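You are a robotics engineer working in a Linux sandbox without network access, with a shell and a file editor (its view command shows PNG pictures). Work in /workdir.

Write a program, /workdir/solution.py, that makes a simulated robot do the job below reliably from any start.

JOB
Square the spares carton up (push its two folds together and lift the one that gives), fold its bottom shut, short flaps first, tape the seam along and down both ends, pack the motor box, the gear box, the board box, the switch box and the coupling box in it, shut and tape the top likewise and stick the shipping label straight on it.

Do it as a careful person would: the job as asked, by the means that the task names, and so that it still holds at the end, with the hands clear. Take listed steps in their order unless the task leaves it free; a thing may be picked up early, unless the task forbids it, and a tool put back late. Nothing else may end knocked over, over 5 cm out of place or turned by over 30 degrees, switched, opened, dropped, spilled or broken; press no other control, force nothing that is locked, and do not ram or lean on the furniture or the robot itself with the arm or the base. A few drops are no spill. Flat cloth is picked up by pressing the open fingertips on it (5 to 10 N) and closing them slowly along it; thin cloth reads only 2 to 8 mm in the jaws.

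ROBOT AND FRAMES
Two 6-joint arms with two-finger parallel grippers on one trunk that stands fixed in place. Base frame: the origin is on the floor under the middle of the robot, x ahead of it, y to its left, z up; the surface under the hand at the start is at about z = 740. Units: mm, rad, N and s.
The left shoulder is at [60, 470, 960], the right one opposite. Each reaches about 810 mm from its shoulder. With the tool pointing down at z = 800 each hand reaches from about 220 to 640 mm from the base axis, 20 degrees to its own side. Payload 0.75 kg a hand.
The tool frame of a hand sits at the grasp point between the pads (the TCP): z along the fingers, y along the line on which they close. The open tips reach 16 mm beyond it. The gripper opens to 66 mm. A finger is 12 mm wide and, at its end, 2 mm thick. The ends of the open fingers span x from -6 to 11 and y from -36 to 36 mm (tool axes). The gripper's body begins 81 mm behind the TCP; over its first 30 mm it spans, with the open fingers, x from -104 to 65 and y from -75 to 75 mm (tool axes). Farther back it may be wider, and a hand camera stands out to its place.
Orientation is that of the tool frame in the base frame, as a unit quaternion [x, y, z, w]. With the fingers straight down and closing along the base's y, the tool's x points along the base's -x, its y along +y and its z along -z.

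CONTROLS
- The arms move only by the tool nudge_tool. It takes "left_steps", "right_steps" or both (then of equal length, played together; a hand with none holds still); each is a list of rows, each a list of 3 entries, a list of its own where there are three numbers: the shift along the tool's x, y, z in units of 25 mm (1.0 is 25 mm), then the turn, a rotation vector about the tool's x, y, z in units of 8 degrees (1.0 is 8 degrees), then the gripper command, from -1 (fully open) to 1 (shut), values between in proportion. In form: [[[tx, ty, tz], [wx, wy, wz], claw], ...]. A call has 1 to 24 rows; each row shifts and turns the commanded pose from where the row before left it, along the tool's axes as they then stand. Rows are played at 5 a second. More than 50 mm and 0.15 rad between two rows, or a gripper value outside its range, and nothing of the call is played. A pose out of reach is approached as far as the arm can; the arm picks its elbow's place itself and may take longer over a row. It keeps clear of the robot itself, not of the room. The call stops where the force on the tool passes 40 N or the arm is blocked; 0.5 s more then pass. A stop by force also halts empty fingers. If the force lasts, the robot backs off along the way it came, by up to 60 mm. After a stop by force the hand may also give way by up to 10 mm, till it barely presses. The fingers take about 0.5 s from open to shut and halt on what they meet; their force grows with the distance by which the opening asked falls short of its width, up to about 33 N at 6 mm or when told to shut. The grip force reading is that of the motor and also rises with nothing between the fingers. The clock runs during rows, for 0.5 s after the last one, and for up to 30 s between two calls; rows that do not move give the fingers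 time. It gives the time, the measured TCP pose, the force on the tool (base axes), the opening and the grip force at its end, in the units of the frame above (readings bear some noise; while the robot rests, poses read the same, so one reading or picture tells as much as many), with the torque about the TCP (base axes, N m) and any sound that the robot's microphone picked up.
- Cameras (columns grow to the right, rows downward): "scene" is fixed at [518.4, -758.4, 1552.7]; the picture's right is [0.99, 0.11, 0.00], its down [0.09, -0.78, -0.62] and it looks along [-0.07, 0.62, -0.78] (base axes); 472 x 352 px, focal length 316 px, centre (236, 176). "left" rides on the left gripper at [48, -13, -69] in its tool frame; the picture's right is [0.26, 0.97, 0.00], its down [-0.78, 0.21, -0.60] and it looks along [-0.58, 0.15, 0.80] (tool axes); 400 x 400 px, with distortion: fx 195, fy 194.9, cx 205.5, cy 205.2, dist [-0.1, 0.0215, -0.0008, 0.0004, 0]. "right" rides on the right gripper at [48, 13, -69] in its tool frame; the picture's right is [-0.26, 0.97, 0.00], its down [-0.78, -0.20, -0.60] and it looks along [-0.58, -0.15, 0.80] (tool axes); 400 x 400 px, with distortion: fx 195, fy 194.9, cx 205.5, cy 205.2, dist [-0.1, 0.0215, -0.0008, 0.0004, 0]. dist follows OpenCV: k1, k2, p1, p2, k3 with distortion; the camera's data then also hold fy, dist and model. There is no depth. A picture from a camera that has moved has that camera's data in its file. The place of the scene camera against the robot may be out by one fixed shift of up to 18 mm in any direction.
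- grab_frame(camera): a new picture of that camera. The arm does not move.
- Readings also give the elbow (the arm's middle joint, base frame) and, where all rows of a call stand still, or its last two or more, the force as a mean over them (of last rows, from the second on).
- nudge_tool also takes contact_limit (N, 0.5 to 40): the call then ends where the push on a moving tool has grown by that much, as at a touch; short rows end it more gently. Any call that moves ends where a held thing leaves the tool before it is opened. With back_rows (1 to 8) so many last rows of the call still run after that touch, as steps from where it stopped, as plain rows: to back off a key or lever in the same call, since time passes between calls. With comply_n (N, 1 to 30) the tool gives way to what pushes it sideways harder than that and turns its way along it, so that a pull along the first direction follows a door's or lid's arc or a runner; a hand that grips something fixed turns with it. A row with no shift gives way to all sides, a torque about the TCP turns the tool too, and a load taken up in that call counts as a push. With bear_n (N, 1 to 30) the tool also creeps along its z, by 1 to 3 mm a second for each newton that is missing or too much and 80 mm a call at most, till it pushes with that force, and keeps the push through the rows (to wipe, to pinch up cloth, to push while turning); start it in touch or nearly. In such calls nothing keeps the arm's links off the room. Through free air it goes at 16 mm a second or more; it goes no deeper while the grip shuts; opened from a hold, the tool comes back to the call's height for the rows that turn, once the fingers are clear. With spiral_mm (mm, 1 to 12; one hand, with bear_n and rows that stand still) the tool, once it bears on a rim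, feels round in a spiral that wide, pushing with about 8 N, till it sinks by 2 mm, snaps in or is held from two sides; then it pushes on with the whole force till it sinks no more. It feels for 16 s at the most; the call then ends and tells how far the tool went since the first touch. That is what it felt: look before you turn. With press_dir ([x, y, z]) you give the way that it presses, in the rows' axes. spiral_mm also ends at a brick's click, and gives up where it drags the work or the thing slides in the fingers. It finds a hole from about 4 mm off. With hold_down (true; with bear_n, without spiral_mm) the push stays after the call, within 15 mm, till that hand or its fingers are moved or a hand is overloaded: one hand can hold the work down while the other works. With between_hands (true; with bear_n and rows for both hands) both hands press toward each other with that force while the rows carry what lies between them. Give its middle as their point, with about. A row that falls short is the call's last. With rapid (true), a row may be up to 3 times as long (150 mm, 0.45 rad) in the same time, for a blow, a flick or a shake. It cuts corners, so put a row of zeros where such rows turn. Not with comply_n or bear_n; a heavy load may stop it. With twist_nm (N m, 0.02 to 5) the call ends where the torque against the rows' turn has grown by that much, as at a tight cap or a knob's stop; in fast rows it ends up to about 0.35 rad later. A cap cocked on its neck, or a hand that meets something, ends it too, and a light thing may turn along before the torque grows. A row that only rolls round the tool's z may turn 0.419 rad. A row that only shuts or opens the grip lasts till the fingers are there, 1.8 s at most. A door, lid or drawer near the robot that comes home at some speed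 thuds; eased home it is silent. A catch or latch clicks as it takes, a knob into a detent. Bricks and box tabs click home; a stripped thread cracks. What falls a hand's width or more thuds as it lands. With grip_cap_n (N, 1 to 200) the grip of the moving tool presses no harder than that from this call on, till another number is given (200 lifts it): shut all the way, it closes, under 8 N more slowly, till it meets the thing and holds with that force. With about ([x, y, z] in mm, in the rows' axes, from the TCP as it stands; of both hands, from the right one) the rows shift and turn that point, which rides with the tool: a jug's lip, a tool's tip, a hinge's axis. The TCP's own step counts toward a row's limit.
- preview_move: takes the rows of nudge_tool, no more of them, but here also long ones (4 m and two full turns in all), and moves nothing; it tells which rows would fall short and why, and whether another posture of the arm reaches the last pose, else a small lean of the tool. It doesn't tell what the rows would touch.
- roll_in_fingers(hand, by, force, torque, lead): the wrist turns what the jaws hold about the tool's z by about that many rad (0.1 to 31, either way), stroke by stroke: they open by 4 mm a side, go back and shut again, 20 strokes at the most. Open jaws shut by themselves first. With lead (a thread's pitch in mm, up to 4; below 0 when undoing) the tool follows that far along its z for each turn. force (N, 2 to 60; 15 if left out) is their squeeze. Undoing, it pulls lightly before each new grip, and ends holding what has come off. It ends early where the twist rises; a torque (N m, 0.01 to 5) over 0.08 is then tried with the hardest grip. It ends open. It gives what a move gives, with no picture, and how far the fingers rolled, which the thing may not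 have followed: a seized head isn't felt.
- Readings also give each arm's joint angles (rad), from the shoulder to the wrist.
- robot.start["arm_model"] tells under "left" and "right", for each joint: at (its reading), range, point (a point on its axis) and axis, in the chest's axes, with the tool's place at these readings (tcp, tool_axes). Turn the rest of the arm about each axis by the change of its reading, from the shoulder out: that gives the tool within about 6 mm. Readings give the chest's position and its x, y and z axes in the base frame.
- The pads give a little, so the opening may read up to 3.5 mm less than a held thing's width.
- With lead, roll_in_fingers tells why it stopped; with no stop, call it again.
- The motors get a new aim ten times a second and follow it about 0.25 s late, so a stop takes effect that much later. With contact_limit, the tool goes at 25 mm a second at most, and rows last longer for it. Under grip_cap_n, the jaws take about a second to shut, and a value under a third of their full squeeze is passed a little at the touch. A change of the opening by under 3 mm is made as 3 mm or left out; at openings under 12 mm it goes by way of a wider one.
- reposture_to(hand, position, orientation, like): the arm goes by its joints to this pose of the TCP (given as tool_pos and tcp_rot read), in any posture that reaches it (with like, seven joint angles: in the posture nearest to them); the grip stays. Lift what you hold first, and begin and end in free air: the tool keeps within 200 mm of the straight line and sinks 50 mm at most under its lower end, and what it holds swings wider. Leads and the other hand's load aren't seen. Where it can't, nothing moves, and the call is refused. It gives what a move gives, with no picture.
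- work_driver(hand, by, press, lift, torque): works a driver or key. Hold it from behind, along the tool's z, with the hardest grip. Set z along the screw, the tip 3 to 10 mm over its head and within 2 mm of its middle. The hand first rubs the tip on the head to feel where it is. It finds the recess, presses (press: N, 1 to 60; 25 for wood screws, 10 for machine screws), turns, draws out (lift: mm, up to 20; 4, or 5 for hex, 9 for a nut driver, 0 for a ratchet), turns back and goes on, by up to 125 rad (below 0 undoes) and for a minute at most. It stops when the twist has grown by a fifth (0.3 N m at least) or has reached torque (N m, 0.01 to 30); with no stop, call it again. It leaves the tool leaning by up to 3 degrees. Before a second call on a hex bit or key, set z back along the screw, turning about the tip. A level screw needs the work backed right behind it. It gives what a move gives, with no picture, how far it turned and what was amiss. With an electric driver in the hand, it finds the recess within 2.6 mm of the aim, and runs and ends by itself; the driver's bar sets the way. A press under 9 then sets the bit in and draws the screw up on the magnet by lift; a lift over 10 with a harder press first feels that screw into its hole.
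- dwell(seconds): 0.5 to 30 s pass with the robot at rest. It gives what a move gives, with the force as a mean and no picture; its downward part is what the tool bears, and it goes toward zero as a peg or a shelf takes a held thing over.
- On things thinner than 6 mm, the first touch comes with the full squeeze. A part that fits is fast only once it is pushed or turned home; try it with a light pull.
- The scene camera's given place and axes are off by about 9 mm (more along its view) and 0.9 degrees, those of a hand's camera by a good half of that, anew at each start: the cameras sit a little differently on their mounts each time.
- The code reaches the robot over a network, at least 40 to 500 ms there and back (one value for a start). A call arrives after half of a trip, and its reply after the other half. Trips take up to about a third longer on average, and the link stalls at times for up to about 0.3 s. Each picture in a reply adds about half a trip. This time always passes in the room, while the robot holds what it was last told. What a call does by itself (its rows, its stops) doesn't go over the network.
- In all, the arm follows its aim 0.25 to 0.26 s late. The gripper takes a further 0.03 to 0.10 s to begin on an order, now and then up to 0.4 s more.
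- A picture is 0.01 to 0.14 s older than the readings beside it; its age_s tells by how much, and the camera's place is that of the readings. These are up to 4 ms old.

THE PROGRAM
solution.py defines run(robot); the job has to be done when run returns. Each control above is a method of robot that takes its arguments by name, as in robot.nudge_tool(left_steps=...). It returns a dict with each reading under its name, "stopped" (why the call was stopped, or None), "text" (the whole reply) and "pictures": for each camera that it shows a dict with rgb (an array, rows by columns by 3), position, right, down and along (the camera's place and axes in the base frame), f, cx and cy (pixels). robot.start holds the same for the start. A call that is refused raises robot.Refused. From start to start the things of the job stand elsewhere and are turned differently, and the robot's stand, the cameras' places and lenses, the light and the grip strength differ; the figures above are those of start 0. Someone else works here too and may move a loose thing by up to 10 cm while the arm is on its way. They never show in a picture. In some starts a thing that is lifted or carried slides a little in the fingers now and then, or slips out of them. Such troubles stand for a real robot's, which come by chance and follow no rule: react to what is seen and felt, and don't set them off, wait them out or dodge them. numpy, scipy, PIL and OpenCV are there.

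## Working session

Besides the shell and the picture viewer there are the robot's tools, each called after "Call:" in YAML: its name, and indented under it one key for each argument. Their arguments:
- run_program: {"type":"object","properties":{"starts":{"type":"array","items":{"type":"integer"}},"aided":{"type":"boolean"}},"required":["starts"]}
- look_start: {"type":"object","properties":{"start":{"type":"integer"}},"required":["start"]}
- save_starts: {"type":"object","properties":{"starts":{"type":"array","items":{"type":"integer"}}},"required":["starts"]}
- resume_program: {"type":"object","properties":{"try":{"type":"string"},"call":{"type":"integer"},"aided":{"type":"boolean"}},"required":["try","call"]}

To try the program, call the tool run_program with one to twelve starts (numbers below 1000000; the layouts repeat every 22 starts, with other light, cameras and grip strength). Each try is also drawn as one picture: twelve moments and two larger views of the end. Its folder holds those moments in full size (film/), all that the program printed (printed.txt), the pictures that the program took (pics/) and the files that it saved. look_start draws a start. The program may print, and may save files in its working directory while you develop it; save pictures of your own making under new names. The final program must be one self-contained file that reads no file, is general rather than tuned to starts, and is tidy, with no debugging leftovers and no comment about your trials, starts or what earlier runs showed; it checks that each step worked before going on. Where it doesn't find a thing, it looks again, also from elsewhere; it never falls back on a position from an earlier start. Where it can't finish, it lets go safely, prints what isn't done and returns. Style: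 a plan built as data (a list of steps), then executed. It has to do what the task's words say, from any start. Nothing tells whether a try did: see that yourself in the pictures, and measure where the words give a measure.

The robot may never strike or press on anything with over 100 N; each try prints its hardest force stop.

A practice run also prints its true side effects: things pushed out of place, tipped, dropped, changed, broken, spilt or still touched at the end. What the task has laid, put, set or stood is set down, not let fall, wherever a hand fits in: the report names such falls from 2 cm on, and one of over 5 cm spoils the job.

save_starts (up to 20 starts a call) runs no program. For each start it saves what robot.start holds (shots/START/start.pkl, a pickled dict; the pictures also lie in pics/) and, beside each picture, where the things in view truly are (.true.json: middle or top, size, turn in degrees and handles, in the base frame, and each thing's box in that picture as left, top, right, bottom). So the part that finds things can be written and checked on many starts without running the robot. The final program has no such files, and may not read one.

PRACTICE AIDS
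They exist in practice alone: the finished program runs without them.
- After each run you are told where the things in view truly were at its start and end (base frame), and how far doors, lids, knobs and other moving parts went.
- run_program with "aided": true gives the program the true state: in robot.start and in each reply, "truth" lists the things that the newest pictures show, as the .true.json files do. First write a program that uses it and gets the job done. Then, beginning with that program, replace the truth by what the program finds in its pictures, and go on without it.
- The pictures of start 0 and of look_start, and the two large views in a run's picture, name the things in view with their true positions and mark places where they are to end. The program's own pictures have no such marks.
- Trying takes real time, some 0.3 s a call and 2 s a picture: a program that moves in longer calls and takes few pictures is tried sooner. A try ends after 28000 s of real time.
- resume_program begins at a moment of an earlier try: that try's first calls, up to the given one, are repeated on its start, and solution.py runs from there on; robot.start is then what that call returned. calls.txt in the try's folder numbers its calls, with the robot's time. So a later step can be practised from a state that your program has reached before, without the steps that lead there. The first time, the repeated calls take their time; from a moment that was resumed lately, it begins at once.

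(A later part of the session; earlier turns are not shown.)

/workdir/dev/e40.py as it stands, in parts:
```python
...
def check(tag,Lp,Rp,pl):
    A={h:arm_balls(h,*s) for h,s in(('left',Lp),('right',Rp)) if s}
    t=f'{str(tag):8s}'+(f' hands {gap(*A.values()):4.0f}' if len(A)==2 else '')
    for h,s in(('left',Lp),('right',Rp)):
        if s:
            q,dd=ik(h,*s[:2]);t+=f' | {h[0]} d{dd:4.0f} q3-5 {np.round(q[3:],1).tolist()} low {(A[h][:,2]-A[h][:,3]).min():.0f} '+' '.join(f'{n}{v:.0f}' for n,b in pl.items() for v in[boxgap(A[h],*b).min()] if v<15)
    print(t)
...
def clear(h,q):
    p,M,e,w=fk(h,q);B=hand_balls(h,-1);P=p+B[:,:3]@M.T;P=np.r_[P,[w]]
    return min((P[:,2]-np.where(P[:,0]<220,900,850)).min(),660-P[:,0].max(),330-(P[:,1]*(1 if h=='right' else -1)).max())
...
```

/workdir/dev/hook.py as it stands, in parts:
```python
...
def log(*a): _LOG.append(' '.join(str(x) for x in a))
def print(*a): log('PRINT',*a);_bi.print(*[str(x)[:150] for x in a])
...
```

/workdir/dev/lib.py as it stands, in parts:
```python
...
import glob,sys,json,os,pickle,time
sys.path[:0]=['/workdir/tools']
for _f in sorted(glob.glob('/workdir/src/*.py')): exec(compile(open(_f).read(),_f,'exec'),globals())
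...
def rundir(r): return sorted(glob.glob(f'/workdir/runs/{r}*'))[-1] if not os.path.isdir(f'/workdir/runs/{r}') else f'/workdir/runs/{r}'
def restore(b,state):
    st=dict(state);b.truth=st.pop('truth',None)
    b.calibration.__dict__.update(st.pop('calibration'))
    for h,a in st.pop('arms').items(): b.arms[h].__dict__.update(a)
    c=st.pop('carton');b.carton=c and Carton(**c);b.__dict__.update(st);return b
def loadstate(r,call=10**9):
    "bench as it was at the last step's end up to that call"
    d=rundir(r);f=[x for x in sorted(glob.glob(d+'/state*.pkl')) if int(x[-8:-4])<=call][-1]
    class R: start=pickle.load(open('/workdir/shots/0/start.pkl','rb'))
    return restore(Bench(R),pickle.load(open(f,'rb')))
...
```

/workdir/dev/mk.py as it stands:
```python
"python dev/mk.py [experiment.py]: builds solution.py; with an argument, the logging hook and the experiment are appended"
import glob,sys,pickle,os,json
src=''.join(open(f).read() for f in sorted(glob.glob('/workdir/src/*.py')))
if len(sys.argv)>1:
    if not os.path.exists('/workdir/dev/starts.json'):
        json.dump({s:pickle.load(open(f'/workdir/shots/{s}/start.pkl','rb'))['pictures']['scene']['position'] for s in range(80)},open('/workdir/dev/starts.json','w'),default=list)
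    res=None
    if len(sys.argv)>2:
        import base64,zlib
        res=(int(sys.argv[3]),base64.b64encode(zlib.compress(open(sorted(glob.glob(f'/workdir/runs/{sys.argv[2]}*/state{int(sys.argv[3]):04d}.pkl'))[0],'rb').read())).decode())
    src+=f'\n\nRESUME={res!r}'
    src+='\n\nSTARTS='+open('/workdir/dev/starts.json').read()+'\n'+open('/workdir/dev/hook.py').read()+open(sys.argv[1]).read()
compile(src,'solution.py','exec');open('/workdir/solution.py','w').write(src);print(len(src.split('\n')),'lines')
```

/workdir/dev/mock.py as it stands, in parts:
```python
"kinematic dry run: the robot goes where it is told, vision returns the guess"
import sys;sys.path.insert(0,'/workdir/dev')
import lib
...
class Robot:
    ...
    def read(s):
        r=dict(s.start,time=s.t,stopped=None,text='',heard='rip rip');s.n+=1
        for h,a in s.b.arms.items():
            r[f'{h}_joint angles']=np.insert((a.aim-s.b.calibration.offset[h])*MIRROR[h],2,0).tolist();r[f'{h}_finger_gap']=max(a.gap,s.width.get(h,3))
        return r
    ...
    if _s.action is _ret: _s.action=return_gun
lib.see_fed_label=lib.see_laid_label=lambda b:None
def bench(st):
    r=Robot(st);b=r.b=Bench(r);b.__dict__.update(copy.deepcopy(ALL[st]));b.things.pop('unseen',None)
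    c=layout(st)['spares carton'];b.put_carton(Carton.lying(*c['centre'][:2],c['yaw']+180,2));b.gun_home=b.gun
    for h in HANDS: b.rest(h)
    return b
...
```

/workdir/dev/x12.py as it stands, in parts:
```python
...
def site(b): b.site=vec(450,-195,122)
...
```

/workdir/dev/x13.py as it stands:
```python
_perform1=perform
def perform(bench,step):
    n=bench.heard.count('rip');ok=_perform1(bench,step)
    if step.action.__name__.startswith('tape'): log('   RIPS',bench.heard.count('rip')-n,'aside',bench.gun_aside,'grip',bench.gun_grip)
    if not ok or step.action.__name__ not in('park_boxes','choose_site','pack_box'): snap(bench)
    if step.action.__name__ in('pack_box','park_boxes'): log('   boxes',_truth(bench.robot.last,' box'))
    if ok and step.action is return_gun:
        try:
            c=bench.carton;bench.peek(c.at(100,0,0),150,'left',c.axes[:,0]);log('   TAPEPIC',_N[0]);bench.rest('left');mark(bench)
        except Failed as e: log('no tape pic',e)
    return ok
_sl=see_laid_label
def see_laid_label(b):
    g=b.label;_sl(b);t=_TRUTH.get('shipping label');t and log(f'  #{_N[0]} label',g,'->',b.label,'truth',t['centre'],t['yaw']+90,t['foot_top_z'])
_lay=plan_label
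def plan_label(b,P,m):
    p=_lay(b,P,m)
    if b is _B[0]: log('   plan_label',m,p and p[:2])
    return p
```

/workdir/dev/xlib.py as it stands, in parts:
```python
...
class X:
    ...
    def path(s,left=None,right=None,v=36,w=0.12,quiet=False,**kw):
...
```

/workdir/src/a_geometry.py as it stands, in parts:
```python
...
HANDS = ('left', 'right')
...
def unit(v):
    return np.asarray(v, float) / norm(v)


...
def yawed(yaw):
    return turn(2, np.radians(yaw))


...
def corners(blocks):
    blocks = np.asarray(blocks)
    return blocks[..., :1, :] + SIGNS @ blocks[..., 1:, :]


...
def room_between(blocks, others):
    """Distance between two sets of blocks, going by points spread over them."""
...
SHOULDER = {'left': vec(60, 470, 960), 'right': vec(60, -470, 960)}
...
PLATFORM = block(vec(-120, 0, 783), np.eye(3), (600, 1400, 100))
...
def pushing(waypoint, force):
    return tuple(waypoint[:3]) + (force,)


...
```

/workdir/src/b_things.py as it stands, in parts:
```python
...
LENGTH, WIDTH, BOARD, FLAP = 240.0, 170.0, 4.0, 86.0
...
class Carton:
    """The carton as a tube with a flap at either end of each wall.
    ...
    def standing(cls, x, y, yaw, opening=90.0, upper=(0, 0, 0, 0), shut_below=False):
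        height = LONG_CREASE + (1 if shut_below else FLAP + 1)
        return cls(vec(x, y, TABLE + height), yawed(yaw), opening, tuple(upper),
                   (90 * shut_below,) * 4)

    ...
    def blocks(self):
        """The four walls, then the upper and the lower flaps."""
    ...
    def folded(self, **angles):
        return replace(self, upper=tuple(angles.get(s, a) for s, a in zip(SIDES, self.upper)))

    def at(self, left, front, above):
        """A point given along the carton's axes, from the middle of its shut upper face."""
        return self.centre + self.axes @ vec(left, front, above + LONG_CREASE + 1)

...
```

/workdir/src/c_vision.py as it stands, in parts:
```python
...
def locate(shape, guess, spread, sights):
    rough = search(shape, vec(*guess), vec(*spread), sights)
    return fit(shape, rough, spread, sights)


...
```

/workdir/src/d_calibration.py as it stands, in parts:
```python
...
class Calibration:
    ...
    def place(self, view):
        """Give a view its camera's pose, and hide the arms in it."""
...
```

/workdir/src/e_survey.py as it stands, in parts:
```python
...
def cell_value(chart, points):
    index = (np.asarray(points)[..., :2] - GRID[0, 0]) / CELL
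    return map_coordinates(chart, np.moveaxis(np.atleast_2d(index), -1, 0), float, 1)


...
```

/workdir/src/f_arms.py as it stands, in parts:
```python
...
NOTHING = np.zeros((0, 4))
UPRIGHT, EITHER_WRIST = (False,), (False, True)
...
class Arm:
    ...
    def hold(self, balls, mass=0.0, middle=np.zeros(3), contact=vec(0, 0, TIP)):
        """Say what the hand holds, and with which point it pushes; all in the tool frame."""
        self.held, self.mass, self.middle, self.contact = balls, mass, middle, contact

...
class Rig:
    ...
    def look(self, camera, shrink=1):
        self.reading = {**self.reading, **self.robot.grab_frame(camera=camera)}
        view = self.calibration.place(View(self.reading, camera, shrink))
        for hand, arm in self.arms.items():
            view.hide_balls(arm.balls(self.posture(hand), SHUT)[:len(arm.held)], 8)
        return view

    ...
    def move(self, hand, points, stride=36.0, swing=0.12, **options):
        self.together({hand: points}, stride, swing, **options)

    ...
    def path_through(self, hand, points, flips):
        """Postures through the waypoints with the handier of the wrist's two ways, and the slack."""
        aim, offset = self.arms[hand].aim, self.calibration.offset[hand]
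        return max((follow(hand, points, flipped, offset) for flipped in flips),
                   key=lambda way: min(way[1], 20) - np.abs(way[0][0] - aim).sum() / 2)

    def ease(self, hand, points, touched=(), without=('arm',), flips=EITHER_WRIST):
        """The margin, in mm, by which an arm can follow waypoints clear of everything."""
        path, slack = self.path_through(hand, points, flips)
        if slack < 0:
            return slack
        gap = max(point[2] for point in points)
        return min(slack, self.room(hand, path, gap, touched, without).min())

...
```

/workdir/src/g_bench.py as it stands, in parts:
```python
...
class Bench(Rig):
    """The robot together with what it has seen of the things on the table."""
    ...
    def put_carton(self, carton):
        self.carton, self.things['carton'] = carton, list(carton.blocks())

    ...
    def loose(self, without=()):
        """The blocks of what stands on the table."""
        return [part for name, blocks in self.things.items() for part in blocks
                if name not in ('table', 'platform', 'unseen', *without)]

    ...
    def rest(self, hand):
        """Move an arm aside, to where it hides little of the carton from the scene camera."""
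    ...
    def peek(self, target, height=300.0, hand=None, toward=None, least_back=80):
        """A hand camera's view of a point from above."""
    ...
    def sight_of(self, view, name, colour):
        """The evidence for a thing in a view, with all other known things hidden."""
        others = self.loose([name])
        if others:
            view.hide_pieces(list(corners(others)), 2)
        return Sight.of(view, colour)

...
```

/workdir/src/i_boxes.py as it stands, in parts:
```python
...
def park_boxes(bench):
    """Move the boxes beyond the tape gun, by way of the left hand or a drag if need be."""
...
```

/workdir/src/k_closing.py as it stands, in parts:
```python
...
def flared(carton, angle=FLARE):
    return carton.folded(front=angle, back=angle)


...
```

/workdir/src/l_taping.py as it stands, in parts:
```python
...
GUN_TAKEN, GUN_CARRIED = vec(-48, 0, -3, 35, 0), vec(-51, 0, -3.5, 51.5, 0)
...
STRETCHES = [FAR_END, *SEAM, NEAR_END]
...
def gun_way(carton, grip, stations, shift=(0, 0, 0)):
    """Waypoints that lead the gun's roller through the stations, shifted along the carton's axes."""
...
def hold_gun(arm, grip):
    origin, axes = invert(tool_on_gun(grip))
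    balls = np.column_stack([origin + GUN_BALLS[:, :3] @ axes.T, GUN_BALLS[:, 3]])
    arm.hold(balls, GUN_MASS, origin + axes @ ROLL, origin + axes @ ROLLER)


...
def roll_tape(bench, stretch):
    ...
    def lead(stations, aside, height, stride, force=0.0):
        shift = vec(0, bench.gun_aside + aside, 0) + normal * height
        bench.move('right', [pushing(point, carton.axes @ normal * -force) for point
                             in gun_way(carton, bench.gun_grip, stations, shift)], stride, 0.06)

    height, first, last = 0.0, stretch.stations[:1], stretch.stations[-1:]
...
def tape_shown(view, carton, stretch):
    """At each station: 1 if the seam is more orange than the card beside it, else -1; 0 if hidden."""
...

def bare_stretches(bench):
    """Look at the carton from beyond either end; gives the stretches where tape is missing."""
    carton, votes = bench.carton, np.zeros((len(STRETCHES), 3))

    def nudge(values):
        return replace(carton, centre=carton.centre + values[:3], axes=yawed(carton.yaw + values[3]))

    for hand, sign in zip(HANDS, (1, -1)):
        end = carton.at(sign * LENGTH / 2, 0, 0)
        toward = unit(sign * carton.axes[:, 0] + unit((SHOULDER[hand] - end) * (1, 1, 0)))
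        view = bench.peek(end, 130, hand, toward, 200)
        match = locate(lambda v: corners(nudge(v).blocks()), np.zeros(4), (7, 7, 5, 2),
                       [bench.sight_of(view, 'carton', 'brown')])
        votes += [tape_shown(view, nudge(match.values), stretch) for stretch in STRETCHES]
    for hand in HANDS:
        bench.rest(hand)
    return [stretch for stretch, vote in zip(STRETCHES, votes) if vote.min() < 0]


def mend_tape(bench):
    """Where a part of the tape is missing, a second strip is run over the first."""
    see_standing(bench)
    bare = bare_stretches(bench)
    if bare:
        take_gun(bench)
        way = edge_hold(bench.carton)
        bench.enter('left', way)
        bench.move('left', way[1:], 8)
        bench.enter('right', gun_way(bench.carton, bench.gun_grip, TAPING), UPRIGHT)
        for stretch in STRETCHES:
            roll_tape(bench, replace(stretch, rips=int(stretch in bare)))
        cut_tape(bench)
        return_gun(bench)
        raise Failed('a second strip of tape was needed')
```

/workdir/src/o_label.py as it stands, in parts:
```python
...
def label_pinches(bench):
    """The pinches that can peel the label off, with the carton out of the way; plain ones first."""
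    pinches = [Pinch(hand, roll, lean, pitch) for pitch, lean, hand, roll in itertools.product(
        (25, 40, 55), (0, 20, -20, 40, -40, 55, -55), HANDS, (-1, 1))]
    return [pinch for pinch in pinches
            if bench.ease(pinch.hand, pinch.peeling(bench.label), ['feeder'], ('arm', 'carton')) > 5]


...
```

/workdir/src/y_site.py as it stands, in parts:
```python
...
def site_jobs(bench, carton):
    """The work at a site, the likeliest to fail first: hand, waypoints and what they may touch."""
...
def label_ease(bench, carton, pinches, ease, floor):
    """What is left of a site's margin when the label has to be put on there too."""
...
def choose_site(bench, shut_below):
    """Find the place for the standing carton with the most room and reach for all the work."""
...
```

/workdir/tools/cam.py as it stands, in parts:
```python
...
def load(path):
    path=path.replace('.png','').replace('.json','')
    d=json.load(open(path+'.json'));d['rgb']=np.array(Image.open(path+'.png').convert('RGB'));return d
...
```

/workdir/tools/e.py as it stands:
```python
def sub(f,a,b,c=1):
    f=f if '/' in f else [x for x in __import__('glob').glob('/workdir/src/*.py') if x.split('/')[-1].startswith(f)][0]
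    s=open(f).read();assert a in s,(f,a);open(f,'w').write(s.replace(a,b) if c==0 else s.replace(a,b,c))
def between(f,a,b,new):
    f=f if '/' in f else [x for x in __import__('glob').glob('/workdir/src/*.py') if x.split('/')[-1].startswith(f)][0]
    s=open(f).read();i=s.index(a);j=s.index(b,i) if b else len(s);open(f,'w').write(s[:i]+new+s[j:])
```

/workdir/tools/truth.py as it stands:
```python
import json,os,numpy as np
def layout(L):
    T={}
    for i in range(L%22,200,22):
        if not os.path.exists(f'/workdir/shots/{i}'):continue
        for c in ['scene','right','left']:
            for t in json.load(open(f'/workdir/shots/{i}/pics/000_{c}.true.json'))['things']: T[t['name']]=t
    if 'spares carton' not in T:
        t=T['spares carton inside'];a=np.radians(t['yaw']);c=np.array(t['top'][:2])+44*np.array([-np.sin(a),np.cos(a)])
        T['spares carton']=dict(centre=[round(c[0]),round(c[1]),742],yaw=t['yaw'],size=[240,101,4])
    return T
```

```bash
cd /workdir; python - <<'E'
import sys;sys.path.insert(0,'/workdir/tools')
from e import *
between('l_',"def bare_stretches(","def mend_tape",'''def bare_stretches(bench):
    """Look at the carton from beyond either end; gives the stretches where tape is missing."""
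    carton, views, votes = bench.carton, [bench.look('scene')], np.zeros((len(STRETCHES), 3))

    def nudge(values):
        return replace(carton, centre=carton.centre + values[:3], axes=yawed(carton.yaw + values[3]))

    for hand, sign in zip(HANDS, (1, -1)):
        end = carton.at(sign * LENGTH / 2, 0, 0)
        toward = unit(sign * carton.axes[:, 0] + unit((SHOULDER[hand] - end) * (1, 1, 0)))
        views.append(bench.peek(end, 130, hand, toward, 200))
        bench.rest(hand)
    for view in views:
        match = locate(lambda v: corners(nudge(v).blocks()), np.zeros(4), (7, 7, 5, 2),
                       [bench.sight_of(view, 'carton', 'brown')])
        votes += [tape_shown(bench.calibration.place(view), nudge(match.values), stretch)
                  for stretch in STRETCHES]
    return [stretch for stretch, vote in zip(STRETCHES, votes) if vote.min() < 0]


''')
E
cat src/m_flip.py
cat > /tmp/s1.py <<'E'
import sys;sys.path.insert(0,'/workdir/dev')
import mock,lib
from mock import *
lib.search_box=lambda b,n:None
from truth import layout
def limits(b,carton):
    out={}
    for i,(hand, way, ignored) in enumerate(site_jobs(b, carton)):
        if 'gun' in ignored: hold_gun(b.arms[hand], GUN_CARRIED)
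        fl=UPRIGHT if 'gun' in ignored else EITHER_WRIST
        out[i]=round(b.ease(hand, way, (), ('arm', 'carton', *ignored),fl))
        b.arms[hand].hold(NOTHING)
    obstacles, skewed = b.loose(['carton']) + [PLATFORM], 90 if carton.shut_below else 52
    out['edge']=round(cell_value(b.depth, corners(carton.blocks()[:4]).reshape(-1, 3)).min() + 38);out['room']=round(room_between(carton.blocks(), obstacles) - 15)
    return {k:v for k,v in out.items() if v<14}
for L in map(int,sys.argv[1:]):
    r=f'104_start{L}' if L>=12 or L==4 else f'103_start{L}'
    f=sorted(glob.glob(rundir(r)+'/state*.pkl'))[1]
    R=Robot(0);b=R.b=restore(Bench(R),pickle.load(open(f,'rb')))
    try:
        park_boxes(b);choose_site(b,False);c=flared(Carton.standing(*b.site));a=(b.site.round(),limits(b,c));b.put_carton(c.folded(left=90,right=90,front=90,back=90))
        choose_site(b,True);c=flared(Carton.standing(*b.site,shut_below=True));print(L,*a,'|',b.site.round(),limits(b,c),label_ease(b,c,label_pinches(b),30,0),flush=True)
    except Exception as e: print(L,'FAILED',repr(e),flush=True)
E
(python /tmp/s1.py 0 1 2 3 4 5 6 7 8 9 10 > /tmp/sA.txt 2>&1 &  python /tmp/s1.py 11 12 13 14 15 16 17 18 19 20 21 > /tmp/sB.txt 2>&1; wait); cat /tmp/sA.txt /tmp/sB.txt
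```

```text
# -------------------------------------------- steps: turning the carton over

TURNING_AXIS, TURNING_HEIGHT, SQUEEZE = -78.0, 180.0, 11.0


def turning_ways(carton, site, slant=24):
    """Each hand's waypoints to squeeze the carton by its short walls and roll it onto the site.

    The left hand's two fingertips turn it; the right hand's shut ones are the pivot.
    """
    start = carton.at(0, 0, TURNING_AXIS)
    end = vec(*site[:2], TABLE - TURNING_AXIS)

    def grips(share, rise, clear, force):
        middle = start + (end - start) * share
        middle[2] += rise * (TABLE + TURNING_HEIGHT - middle[2])
        yaw = carton.yaw + (site[2] - carton.yaw) * share
        left, front, _ = yawed(yaw).T
        jaws = spin(left * -np.radians(15 + 180 * share)) @ front
        dip = 8 * cos(180 * share)
        turner = axes_zy(-left * cos(dip) - cross(left, jaws) * sin(dip), jaws)
        pivot = axes_zx(heading(yaw - slant, 8), -UP)
        reach = left * (LENGTH / 2 + BOARD + clear)
        return (pushing(touching(middle + reach, left, turner, 60), -left * force),
                pushing(touching(middle - reach, -left, pivot, SHUT), left * force))

    stages = [grips(0, 0, 30, 0), grips(0, 0, 5, 0), grips(0, 0, 0, SQUEEZE)]
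    stages += [grips(share, 1, 0, SQUEEZE) for share in np.linspace(0, 1, 13)]
    stages += [grips(1, -0.04, 0, SQUEEZE), grips(1, 0, 5, 0), grips(1, 0, 30, 0)]
    return dict(zip(HANDS, map(list, zip(*stages))))


def turn_carton_over(bench):
    for hand in HANDS:
        bench.rest(hand)
    see_standing(bench)
    slant = max((24, 32, 40), key=lambda slant: min(8, bench.ease(
        'right', turning_ways(bench.carton, bench.site, slant)['right'], (), ('arm', 'carton', 'table'))))
    for hand, way in turning_ways(bench.carton, bench.site, slant).items():
        bench.enter(hand, way)
        bench.settle(hand)
    if see_standing(bench, ()) > 20:
        raise Failed('the carton has been moved')
    ways = turning_ways(bench.carton, bench.site, slant)

    def go(stages, stride):
        bench.together({hand: way[stages] for hand, way in ways.items()}, stride, 0.08)

    go(np.s_[:2], 10)
    go(np.s_[2:3], 5)
    if max(norm(bench.lag(hand)) for hand in HANDS) > 16:
        raise Failed('the hands do not meet the carton as they should')
    go(np.s_[3:4], 7)
    go(np.s_[4:-3], 12)
    go(np.s_[-3:-2], 7)
    go(np.s_[-2:], 6)
    bench.put_carton(Carton.standing(*bench.site, shut_below=True))
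    for hand in HANDS:
        bench.rest(hand)
    see_standing(bench)
0 [ 443. -194.  128.] {} | [ 461. -201.  124.] {0: 13} 30
1 [ 449. -192.  129.] {} | [ 457. -209.  122.] {0: 11, 1: 11} 30
2 [ 444. -192.  129.] {} | [ 459. -205.  124.] {} 30
3 [ 445. -183.  130.] {} | [ 454. -207.  123.] {0: 13} 30
4 [ 445. -194.  129.] {} | [ 460. -204.  123.] {} 30
5 [ 445. -193.  129.] {} | [ 457. -206.  123.] {} 30
6 [ 449. -190.  129.] {} | [ 459. -205.  123.] {} 30
7 [ 439. -198.  128.] {} | [ 462. -202.  124.] {} 30
8 [ 446. -192.  128.] {} | [ 462. -203.  124.] {7: 13} 30
9 [ 446. -179.  130.] {} | [ 448. -179.  127.] {0: 10, 1: 13} 30
10 [ 445. -194.  129.] {} | [ 428. -214.  121.] {0: 10} 8
11 [ 445. -194.  129.] {} | [ 458. -202.  124.] {0: 13} 30
12 [ 429. -206.  127.] {} | [ 411. -221.  121.] {0: 10, 1: 12, 6: 12} 30
13 [ 437. -198.  128.] {} | [ 461. -204.  124.] {} 30
14 [ 446. -190.  129.] {} | [ 409. -234.  118.] {0: 10, 1: 11, 'edge': 12} 30
15 [ 448. -192.  129.] {} | [ 441. -217.  121.] {0: 11, 1: 12} 30
16 [ 472. -185.  127.] {0: 7, 9: 10, 'edge': 7} | [ 471. -198.  124.] {0: 9, 1: 13, 7: 9, 'edge': 8} 14
17 [ 440. -198.  128.] {} | [ 442. -218.  122.] {0: 11, 1: 11} 14
18 [ 442. -194.  128.] {} | [ 458. -205.  123.] {} 30
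19 [ 432. -203.  127.] {} | [ 442. -213.  122.] {0: 11} 30
20 [ 445. -190.  129.] {} | [ 459. -205.  123.] {} 30
21 [ 447. -191.  129.] {} | [ 438. -218.  126.] {0: 10, 6: 12} 14
```

```bash
cd /workdir; python - <<'E'
s=open('/workdir/dev/x13.py').read()
i=s.index("    if ok and step.action is return_gun:");j=s.index("    return ok")
s=s[:i]+s[j:]
s+='''_ts=tape_shown;_VOTES=[]
def tape_shown(*a):
    v=_ts(*a);_VOTES.append(''.join('.+-'[int(x)] for x in v));return v
_bs=bare_stretches
def bare_stretches(b):
    _VOTES.clear();r=_bs(b);log(f'   TAPEPIC {_N[0]}',*[' '.join(_VOTES[i:i+6])+' |' for i in (0,6,12)]);return r
SNAP|={'fold_back_flap','drag_box'}
_pd=plan_drag
def plan_drag(b,n,h):
    r=_pd(b,n,h);log('   DRAG',n,r[0],b.things[n][0][0],r[2],r[3]);return r
'''
open('/workdir/dev/x13.py','w').write(s)
E
python dev/mk.py dev/x13.py
cat > dev/mock2.py.new <<'E'
E
rm dev/mock2.py.new; cat dev/mock2.py 2>/dev/null | head; sed -i "s/^lib.see_fed_label=/lib.bare_stretches=lambda b:[b.peek(b.carton.at(s*120,0,0),130,h,unit(s*b.carton.axes[:,0]+unit((SHOULDER[h]-b.carton.at(s*120,0,0))*(1,1,0))),200) or print('peek',h,(b.arms[h].pose[0]-b.carton.at(s*120,0,0))@b.carton.axes) or b.rest(h) for h,s in zip(HANDS,(1,-1))] and []\nlib.see_fed_label=/" dev/mock.py; (python dev/mock.py 12 & python dev/mock.py 16; wait) | grep -v command | cut -c1-600
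```

```text
3025 lines
peek left [121.9  -7.9  95.7]
peek right [-84.1  93.6  90.8]
16 park_ 229/2 choos 0/6 erect 67/1 flare 20/0 fold_ 45/0 fold_ 9/0 fold_ 24/0 fold_ 15/0 take_ 13/0 tape_ 18/0 tape_ 42/0 tape_ 19/0 retur 23/0 mend_ 18/0 choos 0/11 turn_ 50/0 flare 23/0 pack_ 31/0 pack_ 31/0 pack_ 31/0 pack_ 29/0 pack_ 30/0 fold_ 33/0 fold_ 9/0 fold_ 18/0 fold_ 16/0 take_ 13/0 tape_ 18/0 tape_ 42/0 FAILED tape the top: the right arm cannot follow its way tape_near_end:178 roll_tape:154 lead:135 move:172 together:163 | total 935 calls 393 rep 4
peek left [121.7 -10.3  95.7]
peek right [-85.1  92.4  91.2]
peek left [122.2  -4.1  95.6]
peek right [-88.2  90.2  90.4]
12 park_ 165/3 choos 0/9 erect 72/21 flare 21/0 fold_ 44/0 fold_ 9/0 fold_ 24/0 fold_ 15/0 take_ 13/0 tape_ 18/0 tape_ 42/0 tape_ 19/0 retur 23/0 mend_ 18/0 choos 0/5 turn_ 50/0 flare 23/0 pack_ 35/0 pack_ 32/0 pack_ 33/0 pack_ 32/0 pack_ 31/0 fold_ 32/0 fold_ 9/0 fold_ 18/0 fold_ 16/0 take_ 12/0 tape_ 17/0 tape_ 42/0 tape_ 19/0 retur 23/0 mend_ 17/0 lay_l 51/1 press 49/0 | total 1033 calls 409 rep 6
```

```bash
cd /workdir; sed -n '/^SHOULDER/,/^def joint_torques/p' src/a_geometry.py
```

```text
SHOULDER = {'left': vec(60, 470, 960), 'right': vec(60, -470, 960)}
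MIRROR = {'left': vec(-1, 1, 1, -1, 1, -1), 'right': np.ones(6)}
CAMERA = {'left': vec(48, -13, -69), 'right': vec(48, 13, -69)}
UPPER_ARM, FOREARM, HAND_LENGTH, CRANK = 305.9, 300.0, 199.7, 0.1974
REACH = 600.0
LOWEST = vec(-3.054, -1.815, 0.035, -3.054, -1.833, -3.054)
HIGHEST = vec(3.054, 1.222, 3.107, 3.054, 2.199, 3.054)
TOOL_IN_WRIST = np.array([[0, 0, 1.0], [0, 1, 0], [-1, 0, 0]])
OPEN, SHUT = 66.0, 0.0
TIP = 16.0
FINGER_SHAPE = vec(-1.6, 8.3, 0, 2, -24.8, 21.4, 6.4, 29.4)
PLATFORM = block(vec(-120, 0, 783), np.eye(3), (600, 1400, 100))


def joints(reading, hand):
    angles = reading[f'{hand}_joint angles']
    return vec(*angles[:2], *angles[3:]) * MIRROR[hand]


def links(hand, q):
    """Tool position and axes, elbow, wrist and joint axes; q may be a stack of postures."""
    q = np.asarray(q, float)
    waist = turn(2, q[..., 0])
    elbow = SHOULDER[hand] + (waist @ turn(1, q[..., 1] + CRANK))[..., 2] * UPPER_ARM
    forearm = waist @ turn(1, q[..., 1] + q[..., 2] - np.pi / 2)
    wrist = elbow + forearm[..., 0] * FOREARM
    rolled = forearm @ turn(0, q[..., 3])
    axes = rolled @ turn(1, q[..., 4]) @ turn(0, q[..., 5]) @ TOOL_IN_WRIST
    hinges = (waist[..., 2], waist[..., 1], waist[..., 1], forearm[..., 0], rolled[..., 1],
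              axes[..., 2])
    return wrist + axes[..., 2] * HAND_LENGTH, axes, elbow, wrist, hinges


def forward(hand, q):
    return links(hand, q)[:2]


def inverse(hand, pose, flipped):
    """Joint angles for a tool pose, and how far the wrist is from the shoulder."""
    wrist = pose[0] - pose[1][:, 2] * HAND_LENGTH - SHOULDER[hand]
    span = norm(wrist)
    length = np.clip(span, 20, UPPER_ARM + FOREARM - 1e-6)
    slope = np.arctan2(np.hypot(wrist[0], wrist[1]), wrist[2])
    inner = np.arccos((UPPER_ARM ** 2 + length ** 2 - FOREARM ** 2) / (2 * UPPER_ARM * length))
    outer = np.arccos((FOREARM ** 2 + length ** 2 - UPPER_ARM ** 2) / (2 * FOREARM * length))
    waist, shoulder = np.arctan2(wrist[1], wrist[0]), slope - inner - CRANK
    elbow = slope + outer - shoulder
    rest = (turn(2, waist) @ turn(1, shoulder + elbow - np.pi / 2)).T @ pose[1] @ TOOL_IN_WRIST.T
    side = -1 if flipped else 1
    bend = side * np.arccos(np.clip(rest[0, 0], -1, 1))
    roll = np.arctan2(side * rest[1, 0], -side * rest[2, 0])
    twist = np.arctan2(side * rest[0, 1], side * rest[0, 2])
    return vec(waist, shoulder, elbow, roll, bend, twist), span


def follow(hand, poses, flipped, offset):
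    """Postures along straight moves through the poses, and about how many mm they have to spare."""
    fine = [poses[0]] + [p for a, b in zip(poses, poses[1:]) for p in between(a, b, 30, 0.15)]
    path, spans = zip(*(inverse(hand, pose, flipped) for pose in fine))
    path = np.array(path)
    jump = np.abs(np.diff(path, axis=0)).max(initial=0)
    read = path - offset
    spare = min((read - LOWEST).min() - 0.03, (HIGHEST - read).min() - 0.03,
                np.abs(read[:, 4]).min() - 0.12, 0.8 - jump)
    return path, min(spare * 200, REACH - max(spans))


def joint_torques(hand, q, forces):
```

```bash
cd /workdir; python - <<'E'
import sys;sys.path.insert(0,'/workdir/tools')
from e import *
sub('l_',"""        bench.move('right', [pushing(point, carton.axes @ normal * -force) for point
                             in gun_way(carton, bench.gun_grip, stations, shift)], stride, 0.06)
""","""        for steeper in (0, 3, 6, 9):
            way = gun_way(carton, bench.gun_grip, [(a, b, c + steeper) for a, b, c in stations], shift)
            if not way or bench.path_through('right', way, UPRIGHT)[1] > 0:
                break
        bench.move('right', [pushing(point, carton.axes @ normal * -force) for point in way],
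                   stride, 0.06)
""")
E
python dev/mock.py 16 | grep -v command | cut -c380-700; python dev/mk.py dev/x13.py
```

```text
tal 1088 calls 437 rep 6
3029 lines
```

Call:
run_program:
  starts: [4,8,10,12,13,14,16,18,19,20,21,1]
  aided: true

```text
start 4: the program ran to its end; ended at 1282 s after 779 calls; force stops 0; side effects: none; picture: runs/105_start4/film.png
truly, at the start (base frame, mm): motor box middle [366.0, 66.0, 763.0], turned -66.0 degrees; spares carton inside top [379.0, -215.0, 828.0], turned -82.0 degrees; gear box middle [658.0, -119.0, 756.0], turned -44.0 degrees; board box middle [392.0, 218.0, 751.0], turned -75.0 degrees; switch box middle [505.0, 132.0, 753.0], turned 95.0 degrees; coupling box middle [521.0, -26.0, 755.0], turned -32.0 degrees; shipping label middle [674.0, 164.0, 815.0], turned -112.0 degrees; spares carton back bottom flap middle [353.0, -390.0, 752.0], turned to 0.0 degrees (shut 90.0, open 0.0); spares carton front bottom flap middle [330.0, -222.0, 742.0], turned to 0.0 degrees (shut 90.0, open 0.0); spares carton left bottom flap middle [329.0, -186.0, 749.0], turned to 0.0 degrees (shut 90.0, open 0.0); spares carton back wall middle [446.0, -378.0, 752.0], turned to 178.0 degrees (shut 90.0, open 0.0); spares carton left wall middle [418.0, -174.0, 749.0], turned to 2.0 degrees (shut 90.0, open 0.0); spares carton back top flap middle [539.0, -365.0, 752.0], turned to 0.0 degrees (shut 90.0, open 0.0); spares carton front top flap middle [516.0, -197.0, 742.0], turned to 0.0 degrees (shut 90.0, open 0.0); spares carton left top flap middle [508.0, -162.0, 749.0], turned to 0.0 degrees (shut 90.0, open 0.0)
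truly, at the end (base frame, mm): spares carton middle [523.0, -154.0, 792.0], turned -56.0 degrees; shipping label middle [412.0, -226.0, 845.0], turned -144.0 degrees; spares carton back top flap middle [416.0, -229.0, 843.0], turned to 90.2 degrees (shut 90.0, open 0.0); spares carton right top flap middle [496.0, -269.0, 839.0], turned to 89.9 degrees (shut 90.0, open 0.0); spares carton back wall middle [381.0, -254.0, 792.0], turned to 90.8 degrees (shut 90.0, open 0.0); spares carton right wall middle [520.0, -305.0, 792.0], turned to 89.2 degrees (shut 90.0, open 0.0); spares carton front top flap middle [488.0, -178.0, 843.0], turned to 90.1 degrees (shut 90.0, open 0.0); spares carton left top flap middle [408.0, -139.0, 839.0], turned to 89.9 degrees (shut 90.0, open 0.0); red tape gun middle [522.0, -593.0, 769.0], turned 13.0 degrees
truly, parts that move: spares carton back bottom flap turns from 90 (shut) to 0 (open) degrees: 0 at the start, -8.5 to 90.3 on the way, 90 at the end; spares carton front bottom flap turns from 90 (shut) to 0 (open) degrees: 0 at the start, -7.4 to 90.3 on the way, 90 at the end; spares carton left bottom flap turns from 90 (shut) to 0 (open) degrees: 0 at the start, -4 to 104.4 on the way, 89.7 at the end; spares carton back wall turns from 90 (shut) to 0 (open) degrees: 178 at the start, 47.1 to 178 on the way, 90.8 at the end; spares carton left wall turns from 90 (shut) to 0 (open) degrees: 2 at the start, 2 to 132.9 on the way, 89.2 at the end; spares carton back top flap turns from 90 (shut) to 0 (open) degrees: 0 at the start, -7.3 to 90.3 on the way, 90.2 at the end; spares carton front top flap turns from 90 (shut) to 0 (open) degrees: 0 at the start, -8.7 to 90.3 on the way, 90.1 at the end; spares carton left top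 flap turns from 90 (shut) to 0 (open) degrees: 0 at the start, -1.4 to 95.7 on the way, 89.9 at the end
trouble in "clear the boxes off the work place": the gear box has been moved
trouble in "square the carton and stand it up": the carton does not show where or as it should be
trouble in "pack the motor box": the motor box has been moved
done

start 8: the program ran to its end; ended at 1137 s after 629 calls; force stops 0; side effects: none; picture: runs/105_start8/film.png
truly, at the start (base frame, mm): spares carton middle [490.0, -175.0, 742.0], turned -90.0 degrees; motor box middle [395.0, 42.0, 763.0], turned -91.0 degrees; spares carton inside top [445.0, -175.0, 828.0], turned -90.0 degrees; gear box middle [403.0, 156.0, 756.0], turned 93.0 degrees; board box middle [524.0, 37.0, 751.0], turned -29.0 degrees; switch box middle [547.0, 206.0, 753.0], turned -90.0 degrees; coupling box middle [425.0, 240.0, 755.0], turned 100.0 degrees; shipping label middle [645.0, 125.0, 815.0], turned -90.0 degrees; spares carton front bottom flap middle [396.0, -175.0, 742.0], turned to 0.0 degrees (shut 90.0, open 0.0); spares carton left bottom flap middle [400.0, -140.0, 749.0], turned to 0.0 degrees (shut 90.0, open 0.0); spares carton back bottom flap middle [396.0, -345.0, 752.0], turned to 0.0 degrees (shut 90.0, open 0.0); spares carton left wall middle [490.0, -140.0, 749.0], turned to 2.0 degrees (shut 90.0, open 0.0); spares carton back wall middle [490.0, -345.0, 752.0], turned to 178.0 degrees (shut 90.0, open 0.0); spares carton left top flap middle [580.0, -140.0, 749.0], turned to 0.0 degrees (shut 90.0, open 0.0); spares carton front top flap middle [584.0, -175.0, 742.0], turned to 0.0 degrees (shut 90.0, open 0.0); spares carton back top flap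 middle [584.0, -345.0, 752.0], turned to 0.0 degrees (shut 90.0, open 0.0)
truly, at the end (base frame, mm): spares carton middle [528.0, -156.0, 792.0], turned -56.0 degrees; motor box middle [432.0, -167.0, 770.0], turned -54.0 degrees; gear box middle [430.0, -162.0, 809.0], turned -55.0 degrees; switch box middle [489.0, -246.0, 782.0], turned 125.0 degrees; coupling box middle [487.0, -244.0, 810.0], turned -55.0 degrees; shipping label middle [645.0, 125.0, 815.0], turned -90.0 degrees; spares carton back top flap middle [384.0, -261.0, 886.0], turned to -6.8 degrees (shut 90.0, open 0.0); spares carton right top flap middle [501.0, -274.0, 846.0], turned to 80.7 degrees (shut 90.0, open 0.0); spares carton back wall middle [388.0, -258.0, 792.0], turned to 92.2 degrees (shut 90.0, open 0.0); spares carton front top flap middle [512.0, -167.0, 881.0], turned to 27.7 degrees (shut 90.0, open 0.0); spares carton right wall middle [526.0, -308.0, 792.0], turned to 87.8 degrees (shut 90.0, open 0.0); spares carton left top flap middle [415.0, -141.0, 840.0], turned to 88.4 degrees (shut 90.0, open 0.0); red tape gun middle [523.0, -592.0, 769.0], turned 12.0 degrees; spares carton right bottom flap middle [501.0, -273.0, 745.0], turned to 89.7 degrees (shut 90.0, open 0.0)
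truly, parts that move: spares carton front bottom flap turns from 90 (shut) to 0 (open) degrees: 0 at the start, -7.9 to 90.3 on the way, 90 at the end; spares carton left bottom flap turns from 90 (shut) to 0 (open) degrees: 0 at the start, -0.1 to 99.5 on the way, 89.7 at the end; spares carton back bottom flap turns from 90 (shut) to 0 (open) degrees: 0 at the start, -8.7 to 90.3 on the way, 90 at the end; spares carton left wall turns from 90 (shut) to 0 (open) degrees: 2 at the start, 2 to 129.5 on the way, 87.8 at the end; spares carton back wall turns from 90 (shut) to 0 (open) degrees: 178 at the start, 50.5 to 178 on the way, 92.2 at the end; spares carton left top flap turns from 90 (shut) to 0 (open) degrees: 0 at the start, 0 to 89.4 on the way, 88.4 at the end; spares carton front top flap turns from 90 (shut) to 0 (open) degrees: 0 at the start, -8.8 to 52.5 on the way, 27.7 at the end; spares carton back top flap turns from 90 (shut) to 0 (open) degrees: 0 at the start, -7.4 to 6.1 on the way, -6.8 at the end
trouble in "clear the boxes off the work place": the board box has been moved
trouble in "clear the boxes off the work place": the board box has been moved
trouble in "fold the top shut": stopped in row 24 (left hand): the held thing left the tool; the commanded pose is now the measured one
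not done: fold the top shut; take the tape gun; tape the top; put the tape gun back; check the tape; lay the label on; press the label down

start 10: the program ran to its end; ended at 942 s after 438 calls; force stops 0; side effects: none; picture: runs/105_start10/film.png
truly, at the start (base frame, mm): motor box middle [339.0, -98.0, 763.0], turned -179.0 degrees; spares carton inside top [396.0, -348.0, 828.0], turned -88.0 degrees; gear box middle [313.0, 3.0, 756.0], turned -173.0 degrees; board box middle [432.0, 84.0, 751.0], turned -177.0 degrees; switch box middle [493.0, -148.0, 753.0], turned 160.0 degrees; coupling box middle [488.0, -22.0, 755.0], turned 150.0 degrees; shipping label middle [652.0, -105.0, 815.0], turned -96.0 degrees; spares carton back wall middle [447.0, -516.0, 752.0], turned to 178.0 degrees (shut 90.0, open 0.0); spares carton back bottom flap middle [353.0, -519.0, 752.0], turned to 0.0 degrees (shut 90.0, open 0.0); spares carton left wall middle [439.0, -311.0, 749.0], turned to 2.0 degrees (shut 90.0, open 0.0); spares carton front bottom flap middle [347.0, -350.0, 742.0], turned to 0.0 degrees (shut 90.0, open 0.0); spares carton left bottom flap middle [350.0, -314.0, 749.0], turned to 0.0 degrees (shut 90.0, open 0.0); spares carton back top flap middle [541.0, -513.0, 752.0], turned to 0.0 degrees (shut 90.0, open 0.0); spares carton front top flap middle [535.0, -343.0, 742.0], turned to 0.0 degrees (shut 90.0, open 0.0); spares carton left top flap middle [529.0, -308.0, 749.0], turned to 0.0 degrees (shut 90.0, open 0.0); leaflet middle [767.0, -541.0, 873.0], turned -91.0 degrees
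truly, at the end (base frame, mm): spares carton middle [400.0, -243.0, 876.0], turned -46.0 degrees; motor box middle [318.0, -889.0, 763.0], turned 121.0 degrees; spares carton inside top [462.0, -183.0, 921.0], turned -46.0 degrees; gear box middle [423.0, -874.0, 756.0], turned 132.0 degrees; board box middle [529.0, -878.0, 751.0], turned 139.0 degrees; switch box middle [318.0, -1009.0, 753.0], turned 115.0 degrees; coupling box middle [406.0, -979.0, 755.0], turned 124.0 degrees; shipping label middle [652.0, -105.0, 815.0], turned -96.0 degrees; spares carton front bottom flap middle [431.0, -213.0, 927.0], turned to 90.1 degrees (shut 90.0, open 0.0); spares carton right bottom flap middle [520.0, -240.0, 923.0], turned to 89.8 degrees (shut 90.0, open 0.0); spares carton right wall middle [549.0, -272.0, 876.0], turned to 87.8 degrees (shut 90.0, open 0.0); spares carton back bottom flap middle [498.0, -157.0, 927.0], turned to 90.1 degrees (shut 90.0, open 0.0); spares carton left bottom flap middle [408.0, -130.0, 923.0], turned to 89.8 degrees (shut 90.0, open 0.0); spares carton front top flap middle [400.0, -243.0, 783.0], turned to 1.1 degrees (shut 90.0, open 0.0); spares carton right top flap middle [549.0, -273.0, 786.0], turned to -0.0 degrees (shut 90.0, open 0.0); spares carton left wall middle [379.0, -98.0, 876.0], turned to 87.8 degrees (shut 90.0, open 0.0)
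truly, parts that move: spares carton back wall turns from 90 (shut) to 0 (open) degrees: 178 at the start, 49.5 to 178 on the way, 92.2 at the end; spares carton back bottom flap turns from 90 (shut) to 0 (open) degrees: 0 at the start, -8.5 to 90.3 on the way, 90.1 at the end; spares carton left wall turns from 90 (shut) to 0 (open) degrees: 2 at the start, 2 to 130.5 on the way, 87.8 at the end; spares carton front bottom flap turns from 90 (shut) to 0 (open) degrees: 0 at the start, -7.5 to 90.3 on the way, 90.1 at the end; spares carton left bottom flap turns from 90 (shut) to 0 (open) degrees: 0 at the start, -5.2 to 99.4 on the way, 89.8 at the end; spares carton back top flap turns from 90 (shut) to 0 (open) degrees: 0 at the start, -0.8 to 12.7 on the way, 6 at the end; spares carton front top flap turns from 90 (shut) to 0 (open) degrees: 0 at the start, -4.6 to 1.7 on the way, 1.1 at the end; spares carton left top flap turns from 90 (shut) to 0 (open) degrees: 0 at the start, -1.1 to 0 on the way, -0.9 at the end
trouble in "clear the boxes off the work place": the coupling box was not where it had been
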